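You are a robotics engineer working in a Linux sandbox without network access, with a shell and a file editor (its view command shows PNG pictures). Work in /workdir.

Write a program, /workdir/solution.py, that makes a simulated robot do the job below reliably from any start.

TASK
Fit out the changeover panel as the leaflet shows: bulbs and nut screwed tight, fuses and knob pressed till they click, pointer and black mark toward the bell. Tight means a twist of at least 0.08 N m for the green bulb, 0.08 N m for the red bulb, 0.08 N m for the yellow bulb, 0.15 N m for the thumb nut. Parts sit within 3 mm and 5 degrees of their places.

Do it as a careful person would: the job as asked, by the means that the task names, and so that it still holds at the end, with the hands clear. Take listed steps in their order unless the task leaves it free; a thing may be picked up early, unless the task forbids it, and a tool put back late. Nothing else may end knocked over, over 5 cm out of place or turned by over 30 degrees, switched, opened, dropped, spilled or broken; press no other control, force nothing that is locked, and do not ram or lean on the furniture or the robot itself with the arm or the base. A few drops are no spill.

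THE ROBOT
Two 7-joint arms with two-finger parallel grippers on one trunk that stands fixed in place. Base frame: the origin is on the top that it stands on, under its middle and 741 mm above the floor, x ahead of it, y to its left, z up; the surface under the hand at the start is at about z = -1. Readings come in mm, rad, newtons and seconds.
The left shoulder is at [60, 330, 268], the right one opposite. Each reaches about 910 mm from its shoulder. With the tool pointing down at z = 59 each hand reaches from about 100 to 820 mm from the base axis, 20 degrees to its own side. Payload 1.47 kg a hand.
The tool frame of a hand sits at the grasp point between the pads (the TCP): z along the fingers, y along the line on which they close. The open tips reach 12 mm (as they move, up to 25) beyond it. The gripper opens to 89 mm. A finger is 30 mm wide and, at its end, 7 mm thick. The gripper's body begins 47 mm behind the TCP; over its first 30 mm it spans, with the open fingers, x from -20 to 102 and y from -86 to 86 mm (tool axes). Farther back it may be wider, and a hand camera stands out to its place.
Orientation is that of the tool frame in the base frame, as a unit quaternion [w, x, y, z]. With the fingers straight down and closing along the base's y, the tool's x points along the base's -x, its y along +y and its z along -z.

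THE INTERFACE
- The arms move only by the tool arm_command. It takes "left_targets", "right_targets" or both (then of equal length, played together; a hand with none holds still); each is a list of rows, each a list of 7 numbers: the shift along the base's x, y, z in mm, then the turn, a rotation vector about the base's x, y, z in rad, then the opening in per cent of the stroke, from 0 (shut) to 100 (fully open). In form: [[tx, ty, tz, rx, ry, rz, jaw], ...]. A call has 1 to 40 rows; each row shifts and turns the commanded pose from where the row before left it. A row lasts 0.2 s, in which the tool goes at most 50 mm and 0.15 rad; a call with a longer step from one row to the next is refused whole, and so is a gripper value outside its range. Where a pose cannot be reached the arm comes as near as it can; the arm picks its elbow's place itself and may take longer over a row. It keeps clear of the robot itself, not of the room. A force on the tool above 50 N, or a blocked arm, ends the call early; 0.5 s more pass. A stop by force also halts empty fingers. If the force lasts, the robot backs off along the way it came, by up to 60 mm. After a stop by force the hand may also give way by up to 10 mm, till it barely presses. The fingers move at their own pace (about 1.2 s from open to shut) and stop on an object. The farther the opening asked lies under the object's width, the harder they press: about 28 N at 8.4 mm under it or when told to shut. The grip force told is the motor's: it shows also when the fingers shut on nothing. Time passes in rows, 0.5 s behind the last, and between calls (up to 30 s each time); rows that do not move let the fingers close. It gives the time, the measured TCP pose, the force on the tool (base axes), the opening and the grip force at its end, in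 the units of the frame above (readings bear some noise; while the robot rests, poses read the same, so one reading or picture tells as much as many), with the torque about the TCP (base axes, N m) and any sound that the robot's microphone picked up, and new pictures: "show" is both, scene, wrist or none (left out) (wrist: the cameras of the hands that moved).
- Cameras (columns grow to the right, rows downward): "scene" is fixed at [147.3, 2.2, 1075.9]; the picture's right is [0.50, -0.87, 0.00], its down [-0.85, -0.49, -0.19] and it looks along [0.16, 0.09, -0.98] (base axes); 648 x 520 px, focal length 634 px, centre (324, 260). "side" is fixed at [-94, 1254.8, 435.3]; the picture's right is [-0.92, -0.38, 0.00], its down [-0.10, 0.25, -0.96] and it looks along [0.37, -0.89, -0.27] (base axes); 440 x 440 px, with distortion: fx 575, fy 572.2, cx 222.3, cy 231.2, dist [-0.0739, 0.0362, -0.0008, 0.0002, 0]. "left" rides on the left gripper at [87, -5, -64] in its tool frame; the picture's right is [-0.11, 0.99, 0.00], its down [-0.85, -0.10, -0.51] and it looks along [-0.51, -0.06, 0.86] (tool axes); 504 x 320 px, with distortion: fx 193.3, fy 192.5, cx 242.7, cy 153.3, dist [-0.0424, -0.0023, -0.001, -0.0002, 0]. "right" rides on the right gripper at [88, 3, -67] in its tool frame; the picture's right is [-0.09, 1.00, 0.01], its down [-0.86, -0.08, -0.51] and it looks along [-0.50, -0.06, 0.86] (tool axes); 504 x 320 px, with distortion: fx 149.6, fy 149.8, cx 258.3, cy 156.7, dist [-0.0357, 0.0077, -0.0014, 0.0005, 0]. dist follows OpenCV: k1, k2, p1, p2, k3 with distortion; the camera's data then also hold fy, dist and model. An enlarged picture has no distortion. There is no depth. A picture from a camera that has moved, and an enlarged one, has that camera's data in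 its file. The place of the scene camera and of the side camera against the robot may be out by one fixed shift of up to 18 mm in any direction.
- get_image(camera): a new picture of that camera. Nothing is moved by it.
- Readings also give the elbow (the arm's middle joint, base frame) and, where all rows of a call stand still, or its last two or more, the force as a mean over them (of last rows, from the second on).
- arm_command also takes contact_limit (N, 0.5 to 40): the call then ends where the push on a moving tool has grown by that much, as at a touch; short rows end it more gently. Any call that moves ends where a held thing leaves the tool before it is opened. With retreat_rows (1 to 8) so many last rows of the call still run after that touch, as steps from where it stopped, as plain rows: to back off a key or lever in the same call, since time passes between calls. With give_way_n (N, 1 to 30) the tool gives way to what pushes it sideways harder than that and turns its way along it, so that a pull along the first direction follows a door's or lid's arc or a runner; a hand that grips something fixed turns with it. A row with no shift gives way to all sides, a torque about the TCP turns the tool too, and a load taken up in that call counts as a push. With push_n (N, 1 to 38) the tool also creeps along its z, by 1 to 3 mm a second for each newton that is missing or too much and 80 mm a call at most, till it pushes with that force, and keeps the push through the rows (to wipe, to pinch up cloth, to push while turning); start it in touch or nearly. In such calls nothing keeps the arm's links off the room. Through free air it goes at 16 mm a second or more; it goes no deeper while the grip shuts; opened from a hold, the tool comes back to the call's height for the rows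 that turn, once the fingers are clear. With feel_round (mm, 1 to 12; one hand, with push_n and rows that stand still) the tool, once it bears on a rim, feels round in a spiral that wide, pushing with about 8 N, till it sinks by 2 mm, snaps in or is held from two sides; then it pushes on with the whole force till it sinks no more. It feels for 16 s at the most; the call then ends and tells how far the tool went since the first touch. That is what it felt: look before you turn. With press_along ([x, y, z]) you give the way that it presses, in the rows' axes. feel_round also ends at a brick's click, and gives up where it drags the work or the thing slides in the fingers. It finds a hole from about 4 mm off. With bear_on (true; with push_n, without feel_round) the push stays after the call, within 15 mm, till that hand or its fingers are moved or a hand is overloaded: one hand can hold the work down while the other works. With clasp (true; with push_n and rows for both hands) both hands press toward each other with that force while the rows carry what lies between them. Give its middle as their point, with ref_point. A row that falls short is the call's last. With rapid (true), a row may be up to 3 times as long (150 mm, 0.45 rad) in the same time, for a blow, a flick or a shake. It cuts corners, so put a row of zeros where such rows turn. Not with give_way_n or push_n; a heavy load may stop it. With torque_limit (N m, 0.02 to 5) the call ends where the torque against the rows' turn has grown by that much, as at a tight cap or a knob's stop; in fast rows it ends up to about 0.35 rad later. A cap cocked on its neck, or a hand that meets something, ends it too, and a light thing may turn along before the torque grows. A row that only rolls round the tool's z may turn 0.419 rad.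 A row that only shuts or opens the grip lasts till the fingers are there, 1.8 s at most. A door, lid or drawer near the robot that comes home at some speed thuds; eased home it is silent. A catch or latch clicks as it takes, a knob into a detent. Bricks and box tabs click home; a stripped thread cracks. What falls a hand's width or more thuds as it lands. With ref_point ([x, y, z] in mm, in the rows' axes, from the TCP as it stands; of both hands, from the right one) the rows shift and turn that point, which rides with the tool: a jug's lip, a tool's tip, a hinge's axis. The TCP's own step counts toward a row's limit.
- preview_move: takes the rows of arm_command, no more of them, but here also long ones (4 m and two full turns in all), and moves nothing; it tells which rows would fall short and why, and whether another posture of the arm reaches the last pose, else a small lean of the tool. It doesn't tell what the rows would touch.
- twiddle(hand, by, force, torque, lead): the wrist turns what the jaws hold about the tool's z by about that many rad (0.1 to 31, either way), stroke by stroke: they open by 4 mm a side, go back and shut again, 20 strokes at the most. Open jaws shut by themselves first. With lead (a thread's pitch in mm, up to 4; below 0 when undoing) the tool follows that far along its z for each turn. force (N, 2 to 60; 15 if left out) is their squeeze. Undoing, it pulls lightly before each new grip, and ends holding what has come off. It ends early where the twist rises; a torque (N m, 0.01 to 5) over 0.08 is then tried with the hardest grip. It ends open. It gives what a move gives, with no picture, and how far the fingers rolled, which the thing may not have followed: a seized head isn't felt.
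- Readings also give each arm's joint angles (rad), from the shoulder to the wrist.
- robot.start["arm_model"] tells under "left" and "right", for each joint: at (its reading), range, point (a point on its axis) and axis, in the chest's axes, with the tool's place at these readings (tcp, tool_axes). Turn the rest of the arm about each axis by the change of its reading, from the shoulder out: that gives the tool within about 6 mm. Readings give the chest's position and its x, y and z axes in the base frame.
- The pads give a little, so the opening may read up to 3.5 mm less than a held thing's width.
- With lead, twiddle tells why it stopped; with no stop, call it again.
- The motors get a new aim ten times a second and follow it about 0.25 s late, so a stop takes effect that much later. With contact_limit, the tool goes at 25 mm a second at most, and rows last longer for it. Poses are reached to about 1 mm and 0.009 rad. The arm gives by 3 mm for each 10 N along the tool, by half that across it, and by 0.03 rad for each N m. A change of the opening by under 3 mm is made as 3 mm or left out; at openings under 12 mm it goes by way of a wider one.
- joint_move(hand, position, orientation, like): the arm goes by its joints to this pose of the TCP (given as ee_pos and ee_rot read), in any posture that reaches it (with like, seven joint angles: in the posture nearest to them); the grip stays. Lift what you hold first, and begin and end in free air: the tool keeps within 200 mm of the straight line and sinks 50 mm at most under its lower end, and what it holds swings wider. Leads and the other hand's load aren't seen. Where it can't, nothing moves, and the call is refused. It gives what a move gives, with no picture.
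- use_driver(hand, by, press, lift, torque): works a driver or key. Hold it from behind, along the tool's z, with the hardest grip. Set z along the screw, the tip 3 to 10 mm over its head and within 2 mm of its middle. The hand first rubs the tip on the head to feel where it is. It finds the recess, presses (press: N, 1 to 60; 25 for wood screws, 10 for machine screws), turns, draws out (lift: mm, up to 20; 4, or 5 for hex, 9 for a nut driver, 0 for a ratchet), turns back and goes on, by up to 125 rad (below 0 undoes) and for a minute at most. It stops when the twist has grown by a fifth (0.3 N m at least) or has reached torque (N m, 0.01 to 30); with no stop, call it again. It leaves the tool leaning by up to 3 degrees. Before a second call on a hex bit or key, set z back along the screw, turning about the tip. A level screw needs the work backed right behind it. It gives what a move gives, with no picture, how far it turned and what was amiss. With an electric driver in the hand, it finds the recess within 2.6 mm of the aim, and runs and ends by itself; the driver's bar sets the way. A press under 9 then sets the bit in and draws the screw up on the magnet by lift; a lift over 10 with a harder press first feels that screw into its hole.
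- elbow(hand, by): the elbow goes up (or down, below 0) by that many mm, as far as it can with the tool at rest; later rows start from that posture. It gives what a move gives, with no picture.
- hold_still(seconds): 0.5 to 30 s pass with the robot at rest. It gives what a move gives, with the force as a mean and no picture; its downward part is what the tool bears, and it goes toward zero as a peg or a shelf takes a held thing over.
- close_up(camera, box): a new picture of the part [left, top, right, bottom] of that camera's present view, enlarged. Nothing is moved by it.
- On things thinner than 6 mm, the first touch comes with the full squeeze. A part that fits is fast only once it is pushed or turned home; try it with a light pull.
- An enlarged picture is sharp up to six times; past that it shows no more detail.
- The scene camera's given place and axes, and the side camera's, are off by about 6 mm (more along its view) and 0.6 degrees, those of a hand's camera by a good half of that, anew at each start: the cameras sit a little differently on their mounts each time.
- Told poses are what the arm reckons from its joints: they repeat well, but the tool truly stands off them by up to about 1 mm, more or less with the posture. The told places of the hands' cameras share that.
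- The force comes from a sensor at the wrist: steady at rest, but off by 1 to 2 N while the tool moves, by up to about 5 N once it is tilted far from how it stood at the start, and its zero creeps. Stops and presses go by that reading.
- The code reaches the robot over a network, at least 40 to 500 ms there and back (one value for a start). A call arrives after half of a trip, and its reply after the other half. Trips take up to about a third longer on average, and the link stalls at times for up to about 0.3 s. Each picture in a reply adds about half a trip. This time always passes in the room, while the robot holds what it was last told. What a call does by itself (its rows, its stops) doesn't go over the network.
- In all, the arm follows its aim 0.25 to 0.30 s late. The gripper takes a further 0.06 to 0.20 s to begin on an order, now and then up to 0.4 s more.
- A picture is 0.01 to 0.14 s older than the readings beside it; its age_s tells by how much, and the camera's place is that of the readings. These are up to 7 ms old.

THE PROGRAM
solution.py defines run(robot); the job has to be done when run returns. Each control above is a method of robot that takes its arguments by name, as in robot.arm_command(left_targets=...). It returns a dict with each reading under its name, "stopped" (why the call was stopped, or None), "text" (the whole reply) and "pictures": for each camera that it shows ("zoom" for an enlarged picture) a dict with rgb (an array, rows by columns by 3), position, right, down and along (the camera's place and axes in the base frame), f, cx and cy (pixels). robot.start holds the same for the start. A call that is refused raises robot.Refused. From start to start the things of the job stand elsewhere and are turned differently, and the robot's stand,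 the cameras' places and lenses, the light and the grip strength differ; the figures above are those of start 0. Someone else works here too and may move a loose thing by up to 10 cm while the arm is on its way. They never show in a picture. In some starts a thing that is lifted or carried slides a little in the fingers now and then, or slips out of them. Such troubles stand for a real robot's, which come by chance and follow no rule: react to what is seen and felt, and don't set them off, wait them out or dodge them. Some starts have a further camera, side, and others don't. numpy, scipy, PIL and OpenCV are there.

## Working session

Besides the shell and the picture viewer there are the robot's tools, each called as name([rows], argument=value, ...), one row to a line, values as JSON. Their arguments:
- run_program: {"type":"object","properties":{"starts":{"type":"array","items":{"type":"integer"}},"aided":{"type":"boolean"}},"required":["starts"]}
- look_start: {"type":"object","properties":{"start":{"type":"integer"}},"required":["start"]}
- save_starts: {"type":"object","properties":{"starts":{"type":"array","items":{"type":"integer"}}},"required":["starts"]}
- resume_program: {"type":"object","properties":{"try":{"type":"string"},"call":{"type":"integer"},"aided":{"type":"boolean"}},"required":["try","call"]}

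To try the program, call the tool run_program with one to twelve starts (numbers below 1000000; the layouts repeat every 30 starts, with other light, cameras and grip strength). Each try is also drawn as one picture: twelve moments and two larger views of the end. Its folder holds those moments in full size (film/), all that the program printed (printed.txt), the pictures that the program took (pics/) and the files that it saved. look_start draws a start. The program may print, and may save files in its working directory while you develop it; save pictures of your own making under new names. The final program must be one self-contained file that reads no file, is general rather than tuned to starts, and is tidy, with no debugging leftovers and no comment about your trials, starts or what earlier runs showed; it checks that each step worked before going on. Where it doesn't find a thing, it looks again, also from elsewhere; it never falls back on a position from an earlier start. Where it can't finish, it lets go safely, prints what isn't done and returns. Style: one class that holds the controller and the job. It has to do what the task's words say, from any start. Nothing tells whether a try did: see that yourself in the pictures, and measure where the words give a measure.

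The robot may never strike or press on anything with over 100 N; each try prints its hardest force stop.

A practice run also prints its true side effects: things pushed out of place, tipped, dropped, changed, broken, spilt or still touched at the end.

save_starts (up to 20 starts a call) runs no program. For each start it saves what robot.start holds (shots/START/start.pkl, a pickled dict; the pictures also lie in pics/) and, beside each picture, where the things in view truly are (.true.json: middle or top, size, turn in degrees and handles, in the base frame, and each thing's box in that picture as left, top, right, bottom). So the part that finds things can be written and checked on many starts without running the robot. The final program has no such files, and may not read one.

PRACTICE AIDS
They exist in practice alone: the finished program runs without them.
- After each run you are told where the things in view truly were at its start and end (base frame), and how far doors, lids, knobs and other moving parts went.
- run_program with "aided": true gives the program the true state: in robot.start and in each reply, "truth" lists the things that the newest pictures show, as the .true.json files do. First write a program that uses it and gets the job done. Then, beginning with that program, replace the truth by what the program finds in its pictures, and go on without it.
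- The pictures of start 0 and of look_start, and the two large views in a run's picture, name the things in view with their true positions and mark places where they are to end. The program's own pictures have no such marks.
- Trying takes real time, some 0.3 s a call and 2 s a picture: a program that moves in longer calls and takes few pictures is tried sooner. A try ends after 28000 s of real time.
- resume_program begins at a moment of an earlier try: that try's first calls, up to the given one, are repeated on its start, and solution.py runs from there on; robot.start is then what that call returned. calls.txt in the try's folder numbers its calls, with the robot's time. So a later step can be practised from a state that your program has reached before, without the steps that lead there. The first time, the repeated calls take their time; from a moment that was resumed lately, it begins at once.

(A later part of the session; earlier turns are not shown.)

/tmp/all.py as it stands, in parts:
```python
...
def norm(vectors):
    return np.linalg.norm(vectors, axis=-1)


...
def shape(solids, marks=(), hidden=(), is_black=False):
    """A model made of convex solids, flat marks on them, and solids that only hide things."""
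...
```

```bash
cd /workdir && sed -n 1614,1931p solution.py
```

```text
        self.refit(part, [*views, self.view_of(hand, part.kind, part.pose)])
        self.glide(hand, part.pose @ hold.pose)
        self.set_jaws(hand, hold.width - 9)
        if not -3.5 < self.width(hand) - hold.width < 1.5:
            raise RuntimeError("the fingers did not shut on it squarely")
        # The pads centre the part and square it up, so only its play along them is left.
        play = step_to(np.eye(4), inverse(part.pose @ hold.pose) @ self.tool(hand)) * [1, 0, 1, 0, 1, 0]
        part.in_hand = inverse(hold.pose @ nudged(np.eye(4), play))
        part.taken_at, part.width = self.tool(hand), self.width(hand)
        self.held[hand] = part
        self.lift(hand, HOVER)
        self.check_hold(hand)

    def is_holding(self, hand):
        """Whether a part is still between the fingers; one that has left them is forgotten."""
        part = self.held[hand]
        if part is not None and self.width(hand) < part.width - 5:
            part.pose, self.held[hand] = self.tool(hand), None
            self.forget(part)
        return self.held[hand] is not None

    def check_hold(self, hand):
        """Looks how the part sits in the fingers now, and says whether that could be made out."""
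        if not self.is_holding(hand):
            raise RuntimeError("it slipped out of the fingers")
        part, tool = self.held[hand], self.tool(hand)
        model, believed = SHAPES[part.kind], tool @ part.in_hand
        sight = tool @ turn(Y, heading((middle_of(part.kind, part.in_hand) - self.mounts[hand][:3, 3])[[2, 0]]))
        view = self.screened(self.view_of(hand, part.kind, believed), part)

        def slide(pose):
            moved = (middle_of(part.kind, pose) - middle_of(part.kind, believed)) @ sight[:3, :3]
            return np.hypot(norm(moved / [1.2, 9, 3.6]), skew(part.kind, pose, believed) / 4)

        pose, match = fit_pose(model, believed, [view], [0.5, 0.3, 0, 0.004, 0.01, 0.004], (1.5, 1, 0.7, 0.5), sight)
        if match < 0.8:
            starts = [tool @ shift(x, 0, z) @ turn(Y, tilt) @ part.in_hand
                      for x in (-4, 0, 4) for z in (-4, 0, 4, 8) for tilt in (-10, 0, 10)]
            slid = max((fit_pose(model, start, [view], [3, 0.3, 3, 0.01, 0.15, 0.01], FINE, tool) for start in starts),
                       key=lambda fit: fit[1] - 0.015 * slide(fit[0]))
            if slid[1] > match + 0.05 and (slide(slid[0]) > 1 or match < 0.55):
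                pose, match = slid
        if match > 0.45:
            part.pose, part.in_hand = pose, inverse(tool) @ pose
        return match > 0.45

    def let_go(self, hand):
        """Opens the fingers a little and lifts the hand clear."""
        if self.is_holding(hand):
            part, self.held[hand] = self.held[hand], None
            part.pose = self.tool(hand) @ part.in_hand
        self.set_jaws(hand, self.width(hand) + 9)
        self.lift(hand, HOVER)

    def set_down(self, hand, tool):
        """Lowers the held part till it rests, with the tool at about the given pose, and lets it go."""
        self.glide(hand, above(tool, 30), contact_limit=5)
        self.glide(hand, above(tool, -8), 5, contact_limit=3)
        self.let_go(hand)

    def dislodge(self, part):
        """Draws a part that no hand can take toward free room, with shut fingertips pressed lightly on its top."""
        obstacles, points = self.obstacles([part]), apply(part.pose, SHAPES[part.kind].points)
        middle, pulls = middle_of(part.kind, part.pose), lathe((35, 0), sides=12)
        merit = gaps(obstacles, points + 4 * Z + np.array([pulls / 4, pulls])[:, :, None], 4).min(2).sum(0)
        merit += gaps(obstacles, middle + pulls[:, None] + np.vstack([pulls, 2 * pulls]), 4).mean(1)
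        pull = shift(*pulls[np.argmax(merit + self.chance.uniform(0, 0.5, len(pulls)))])
        poses = np.array([shift(*middle[:2], points[:, 2].max()) @ turn(Z, yaw) @ turn(Y, lean) @ DOWN
                          @ shift(12 * np.sign(lean), 0, -tip_reach(0)) for yaw in ANY_WAY for lean in (0, 30, 55)])
        costs = np.array([self.postures(hand, poses, 0, HOVER)[1] + self.postures(hand, pull @ poses, 0)[1]
                          for hand in HANDS]) + 4 * poses[:, 2, 2]
        room = np.minimum(self.hand_room(poses, 0, obstacles), self.hand_room(pull @ poses, 0, obstacles))
        costs += np.where(room > 1.5, self.body_cost(poses, 0, obstacles) + 5 / room, np.inf)
        if costs.min() == np.inf:
            raise RuntimeError("no hand can get at it where it lies")
        hand, pose = HANDS[costs.min(1).argmin()], poses[costs.min(0).argmin()]
        self.set_jaws(hand, 0)
        self.hover(hand, pose)
        self.glide(hand, above(pose, 3), contact_limit=4)
        self.push(hand, 4, self.force(hand))
        self.rows(hand, [np.r_[pull[:3, 3] / 12, 0, 0, 0]] * 12, push_n=4, press_along=[0, 0, -1])
        self.lift(hand, HOVER)
        part.pose = pull @ part.pose

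    # ------------------------------------------------------------ fitting

    def sight_panel(self, hand, place):
        """Refines the panel's pose from a look around one of its places; it has moved far only if that is clear."""
        panel, home = self.fixtures["panel"], place.poses[0][:3, 3]
        view = self.screened(self.look(hand, apply(panel, home), 80), "panel")
        near = fit_pose(SHAPES["panel"], panel, [view], [1, 1, 0.5, 0.002, 0.002, 0.006], (2, *FINE[2:]))
        far = fit_pose(SHAPES["panel"], panel, [view], [3, 3, 0.5, 0.002, 0.002, 0.02], (6, *FINE))
        pose, match = far if far[1] > near[1] + 0.08 else near
        if match < 0.55:
            raise RuntimeError("the panel no longer lies where it did")
        self.move_panel(shift(*apply(pose, home)[:2], self.table) @ turn(Z, heading(pose[:, 0])) @ shift(*-home[:2], 0))

    def insert(self, hand, place, rough_goal):
        """Lowers the held part into its place till it rests there, and lets it go."""
        part = self.held[hand]
        self.glide(hand, raised(rough_goal @ inverse(part.in_hand), place.rim + 18))
        for feel in (0, 2, 4):
            if not self.check_hold(hand):
                raise RuntimeError("it has slid too far in the fingers")
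            self.sight_panel(hand, place)
            goal = self.home_of(place, rough_goal)
            self.glide(hand, raised(goal @ inverse(part.in_hand), place.rim + 3))
            unloaded = self.force(hand)
            self.sounds = part.sounds = []
            for options in [{}, {"feel_round": feel}][:1 + bool(feel)]:
                self.push(hand, place.push, unloaded, 6 + int(place.rim / 2), **options)
                height = (self.tool(hand) @ part.in_hand - goal)[2, 3]
                if height < place.rest + min(4, (place.rim - place.rest) / 2) and self.has_followed(hand):
                    part.seat = place
                    if place.clicks:
                        self.click_home(hand, part, unloaded)
                    self.push(hand, 2, unloaded, 4)
                    self.let_go(hand)
                    return
            self.lift(hand, place.rim + 20 - height, 10)
        raise RuntimeError("it does not go into its place")

    def has_followed(self, hand):
        """Whether the held part has gone down with the hand, as far as its neighbours let it be seen."""
        if not self.is_holding(hand):
            return False
        part = self.held[hand]
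        model, pose = SHAPES[part.kind], self.tool(hand) @ part.in_hand
        view = self.screened(self.view_of(hand, part.kind, pose), part)
        _, match = fit_pose(model, pose, [view], [1.5, 1.5, 1, 0.04, 0.04, 0.04], FINE[1:])
        return match > 0.4 or len(outline(model, inverse(view.pose) @ pose, view).pixels) < 80

    def home_of(self, place, pose):
        """Of the poses in which a part fits a place, the one that is turned least from the given one."""
        return min(self.fixtures["panel"] @ place.poses, key=lambda home: norm(step_to(home, pose)[3:]))

    def click_home(self, hand, part, unloaded):
        """Bears down a little harder each time till the part clicks, then eases off."""
        for force in range(14, part.seat.clicks + 2 * min(self.setbacks, 2) + 1, 2):
            if has_clicked(part):
                break
            self.push(hand, force, unloaded, 5)
        for force in (*range(force - 8, 4, -6), 4):
            self.push(hand, force, unloaded, 3)
        part.is_fast = has_clicked(part)

    def come_over(self, place, height):
        """Brings a hand over a place, upright; gives it and its pose with the TCP height above the place."""
        poses = np.array([self.fixtures["panel"] @ place.poses[0] @ shift(0, 0, height) @ turn(Z, yaw) @ DOWN
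                          for yaw in (ANY_WAY if place.lead else range(0, 360, 90))])
        crowding = self.body_cost(poses, STROKE / 2, self.obstacles())
        choices = []
        for hand in HANDS:
            postures, costs = self.postures(hand, poses, STROKE, HOVER)
            costs += crowding + 0.15 * norm(postures - self.joints(hand))
            costs += 0.5 * bool(place.lead) * np.abs(postures[:, 6])  # screwing needs room for the wrist to roll
            choices.append(SimpleNamespace(cost=costs.min(), hand=hand, pose=poses[costs.argmin()]))
        best = min(choices, key=cost_of)
        self.set_jaws(best.hand, 60)
        self.hover(best.hand, best.pose)
        on_panel = inverse(self.fixtures["panel"]) @ best.pose
        self.sight_panel(best.hand, place)
        return best.hand, self.fixtures["panel"] @ on_panel

    def inspect(self, hand, part, height):
        """Looks whether a part sits squarely in its place, height mm above home; raises if not."""
        goal = raised(self.home_of(part.seat, part.pose), height)
        view = self.screened(self.view_of(hand, part.kind, goal), part)
        part.pose, match = fit_pose(SHAPES[part.kind], goal, [view], [0.7, 0.7, 1.5, 0.02, 0.02, 0.1], FINE, goal)
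        is_off = norm((part.pose - goal)[:3, 3]) > 3 + height or skew(part.kind, part.pose, goal) > 5 + height
        if match < 0.45 or is_off or is_mistaken(part, part.pose, view):
            if not part.is_fast:
                self.forget(part)
            raise RuntimeError("it does not sit squarely in its place")

    def press(self, hand, part, home):
        """Presses a part that rests in its place with shut fingers till it clicks."""
        self.set_jaws(hand, 0)
        self.glide(hand, raised(home, part.seat.rim + 5))
        unloaded = self.force(hand)
        self.push(hand, 6, unloaded, 12)
        self.click_home(hand, part, unloaded)
        self.glide(hand, raised(home, HOVER))
        self.set_jaws(hand, 60)

    def screw(self, hand, part, home):
        """Takes a part that rests in its place from above and turns it till it is tight."""
        place = part.seat
        self.set_jaws(hand, GRIPS[part.kind][0].width + 14)
        self.glide(hand, raised(home, 45))
        if not self.glide(hand, raised(home, place.rest), contact_limit=5):
            raise RuntimeError("the fingers met something on their way down")
        for share in (1, 1, 1, 0.9, 0.8):  # a weak grip slips before the full torque
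            self.record(hand, self.robot.twiddle(hand=hand, by=31, torque=share * place.torque, lead=place.lead), None)
            if self.state["stopped"]:
                break
        part.is_fast = "rose to the torque" in self.state["stopped"]
        self.lift(hand, HOVER)

    def fasten(self, part, hand=None):
        """Screws or presses home a part that rests in its place, and looks whether it sits there well."""
        place, way = part.seat, GRIPS[part.kind][0]
        is_due = (place.lead or place.clicks) and not part.is_fast
        if is_due or hand is None:
            hand, home = self.come_over(place, way.face[:, 2].min() + tip_reach(way.width) if place.lead
                                        else SHAPES[part.kind].points[:, 2].max() + tip_reach(0))
        if is_due:
            self.inspect(hand, part, place.rest)
            (self.screw if place.lead else self.press)(hand, part, home)
            if not part.is_fast:
                raise RuntimeError("it did not come tight" if place.lead else "it did not click home")
        self.inspect(hand, part, 0.0)

    # ------------------------------------------------------------ the job

    def attempt(self, place):
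        """Finds the part for a place, carries it there and fastens it."""
        if self.setbacks or self.lacks(place):
            self.survey()
        for _ in range(8):
            self.seek(place)
            if self.seated(place):
                return self.fasten(*self.seated(place))
            carry = self.plan(place)
            part, hand = carry.part, carry.hand
            if self.setbacks and not part.is_examined:
                self.examine_anew(place, part)
                continue
            if carry.cost == np.inf:
                self.dislodge(part)
                self.examine_anew(place, part)
                continue
            self.pick(part, hand, carry.hold)
            self.hover(hand, carry.goal @ carry.hold.pose)
            if carry.is_last:
                self.insert(hand, place, carry.goal)
                return self.fasten(part, hand)
            self.check_hold(hand)
            self.set_down(hand, carry.goal @ inverse(part.in_hand))
            part.pose = carry.goal
            if part.is_examined or degrees_between(part.pose[2, :3], stances(part.kind)[0][2, :3]) > 5:
                self.examine_anew(place, part)
        raise RuntimeError("it does not come to lie handily")

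    def examine_anew(self, place, part):
        self.forget(part)
        self.examine(place, self.last_seen)

    def recover(self):
        """Puts down what a hand still holds, where it was taken if it can, and lifts the hands off the work."""
        for hand in HANDS:
            if self.is_holding(hand):
                self.lift(hand, 40)
                with contextlib.suppress(RuntimeError, self.robot.Refused):
                    self.hover(hand, self.held[hand].taken_at)
            if self.is_holding(hand):
                lowest = apply(self.aims[hand], self.load_balls(hand)[:, :3])[:, 2].min()
                self.set_down(hand, raised(self.aims[hand], self.table - lowest))
            elif self.hand_room(self.tool(hand)[None], self.width(hand), self.obstacles()) < 30:
                self.let_go(hand)

    def persist(self, name, step, *arguments):
        """Takes a step, and after each setback lets go and takes it again; says whether it worked."""
        self.last_seen, self.leads, self.failed_at = None, [], []
        for self.setbacks in range(TRIES):
            try:
                if self.setbacks:
                    self.recover()
                step(*arguments)
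                return True
            except (RuntimeError, ValueError, LookupError, cv2.error, self.robot.Refused) as setback:
                print(f"{name}: {setback}")
                self.failed_at += self.bound_for
        return False

    def prepare(self):
        """Finds the panel, learns how the cameras sit, and takes stock of the table."""
        self.park()
        view = self.overview("scene")
        self.find_leaflet(view)
        seen = self.find_panel(view)
        self.fixtures["panel"] = self.seek_panel() if seen is None else seen
        if norm(self.fixtures["panel"][:3, 3] - FEET).min() > REACH:
            raise RuntimeError("it lies out of the arms' reach")
        self.calibrate()
        if seen is not None:
            self.mounts["scene"] = view.pose = self.fixtures["panel"] @ inverse(seen) @ view.pose
        self.find_leaflet(view)
        self.find_clutter(view)
        self.survey(view)

    def review(self):
        """With the hands clear, looks over the finished panel, and closely at any part that is in doubt."""
        self.park()
        view = self.view_of("scene", "panel", self.fixtures["panel"])
        for part in (part for place in SEATS for part in self.seated(place)):
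            part.is_fast = True
            _, match = fit_pose(SHAPES[part.kind], self.home_of(part.seat, part.pose), [self.screened(view, part)],
                                [1.5, 1.5, 0, 0, 0, 0], FINE[1:])
            if match < 0.5:
                self.fasten(part)

    def withdraw(self):
        self.recover()
        self.park()

    def work(self):
        """Takes the job's steps in order till one fails, ends with the hands clear and tells what is left."""
        steps = [("finding the panel", self.prepare), *((place.name, self.attempt, place) for place in SEATS),
                 ("the final check", self.review)]
        while steps and self.persist(*steps[0]):
            del steps[0]
        self.persist("clearing the hands", self.withdraw)
        print("Not done: " + ", ".join(step[0] for step in steps) if steps else "The panel is fitted out.")


def run(robot):
    Fitter(robot).work()
```

```bash
cd /workdir && for s in 320134 465702 619532; do echo == $s; ls runs/053_start$s/pics | grep png | wc -l; ls runs/053_start$s/pics | head -6; ls runs/053_start$s/film; done; cat runs/053_start320134/pics/$(ls runs/053_start320134/pics | grep json | sed -n 10p) | head -c 800
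```

```text
== 320134
121
000_left.json
000_left.png
000_right.json
000_right.png
000_scene.json
000_scene.png
00_0s.png
01_24s.png
02_64s.png
03_95s.png
04_141s.png
05_177s.png
06_248s.png
07_306s.png
08_381s.png
09_471s.png
10_796s.png
11_989s.png
== 465702
128
000_left.json
000_left.png
000_right.json
000_right.png
000_scene.json
000_scene.png
00_0s.png
01_25s.png
02_67s.png
03_122s.png
04_152s.png
05_218s.png
06_270s.png
07_377s.png
08_467s.png
09_668s.png
10_1030s.png
11_1123s.png
== 619532
186
000_left.json
000_left.png
000_right.json
000_right.png
000_scene.json
000_scene.png
00_0s.png
01_41s.png
02_88s.png
03_160s.png
04_231s.png
05_323s.png
06_464s.png
07_644s.png
08_881s.png
09_1081s.png
10_1298s.png
11_1561s.png
{"position": [-19.2, -150.1, 1056.8], "right": [0.5284, -0.849, 0.0], "down": [-0.8017, -0.499, -0.3292], "along": [0.2795, 0.174, -0.9443], "f": 1452.4, "cx": 324.0, "cy": -153.9, "age_s": 0.014}
```

```bash
cd /workdir && cat > dev/moved053.py <<'EOF'
import json,glob,numpy as np,cv2
cases={320134:[(474,-376,4)],465702:[(455,6,2),(77,198,2),(182,254,2)],619532:[(41,204,6),(202,381,6),(284,364,6)]}
rows=[]
for s,pts in cases.items():
    d=f'runs/053_start{s}/pics/'
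    pos=np.array(json.load(open(d+'000_scene.json'))['position'])
    fs=[f for f in sorted(glob.glob(d+'*.json')) if np.linalg.norm(np.array(json.load(open(f)).get('position',[0,0,0]))-pos)<1 and 'zoom' in f]
    nums=[int(f.split('/')[-1].split('_')[0]) for f in fs]
    groups=[]
    for n,f in zip(nums,fs):
        if groups and n-groups[-1][-1][0]<=1: groups[-1].append((n,f))
        else: groups.append([(n,f)])
    print(s,[(g[0][0],len(g)) for g in groups])
    c=np.mean(pts,0);ext=max(150,np.abs(np.array(pts)-c).max()+120)
    N=420;u=np.linspace(ext,-ext,N);P=np.stack(np.broadcast_arrays(c[0]+u[:,None],c[1]+u[None,:],c[2]),-1)
    row=[]
    for g in [g for g in groups if len(g)>1][:3]:
        im=np.zeros((N,N,3),np.uint8)
        for n,f in g:
            j=json.load(open(f));I=cv2.imread(f[:-5]+'.png');Q=P-j['position'];z=Q@j['along']
            x=(Q@j['right']/z*j['f']+j['cx']).astype('f4');y=(Q@j['down']/z*j['f']+j['cy']).astype('f4')
            ok=(x>=0)&(x<I.shape[1]-1)&(y>=0)&(y<I.shape[0]-1);im[ok]=cv2.remap(I,x,y,1)[ok]
        for p in pts: cv2.circle(im,(int((ext-(p[1]-c[1]))/2/ext*N),int((ext-(p[0]-c[0]))/2/ext*N)),int(35/2/ext*N),(0,0,255),1)
        cv2.putText(im,f'{s} pic {g[0][0]}',(4,14),0,0.5,(0,255,255),1);row.append(im)
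    row+= [np.zeros((N,N,3),np.uint8)]*(3-len(row)); rows.append(np.hstack(row))
cv2.imwrite('dev/moved053.png',np.vstack(rows))
EOF
python3 dev/moved053.py
```

```text
320134 [(8, 9), (297, 9), (478, 1)]
465702 [(9, 9), (119, 5), (125, 4), (546, 1)]
619532 [(10, 9), (135, 9), (231, 9), (383, 9), (756, 1)]
```

View /workdir/dev/moved053.png

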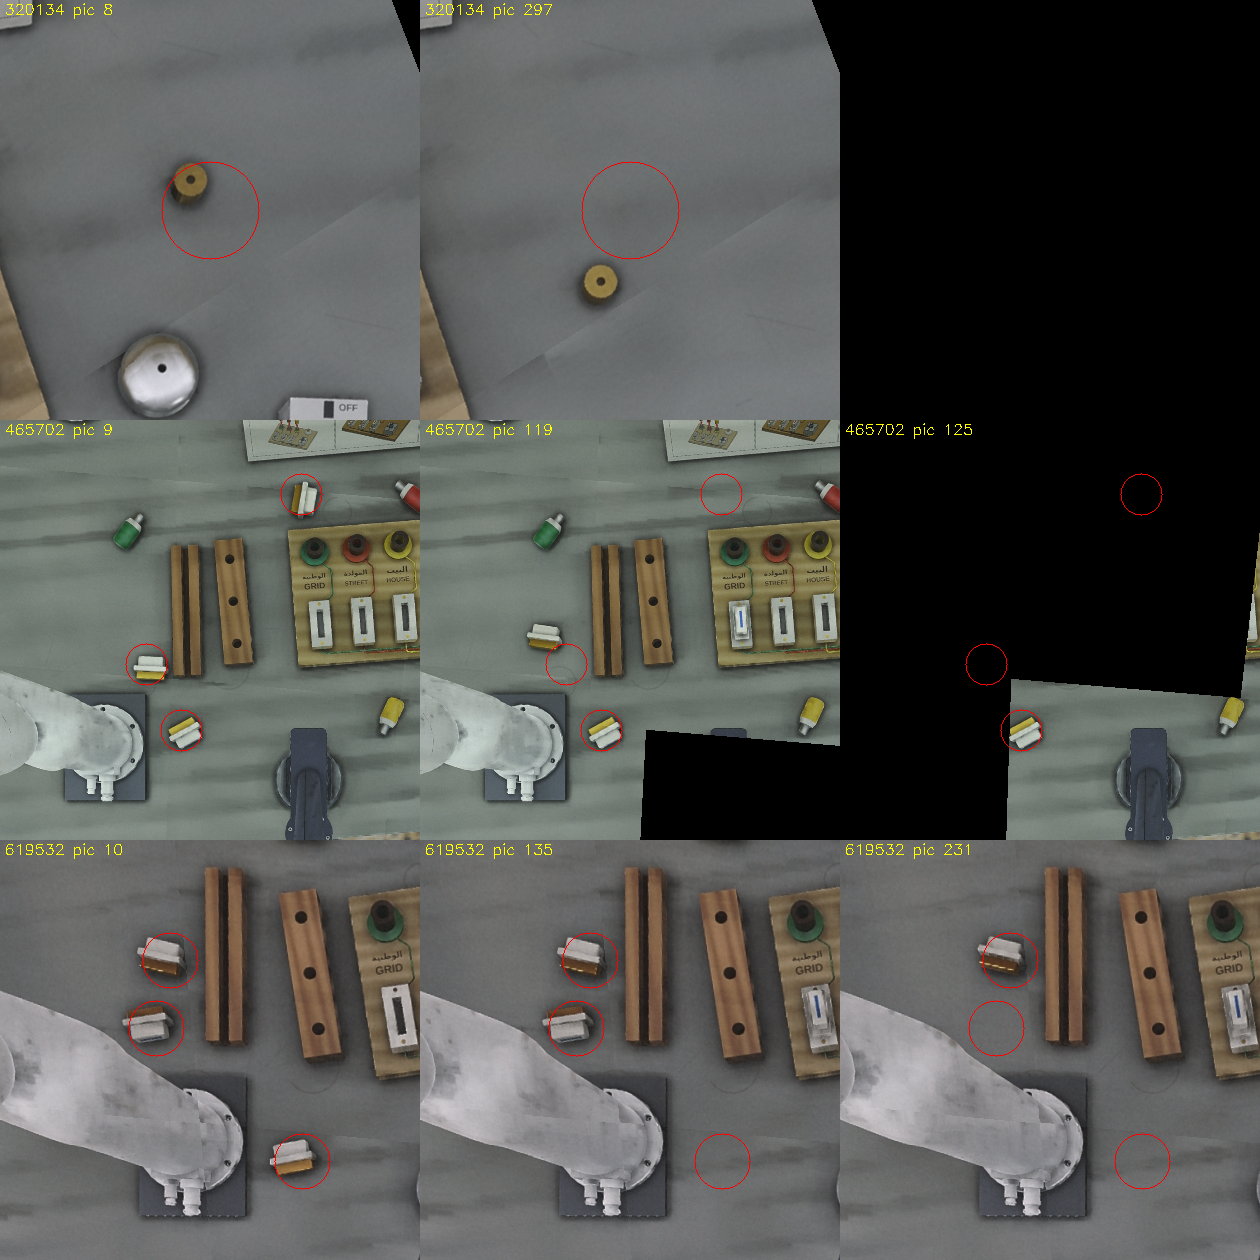

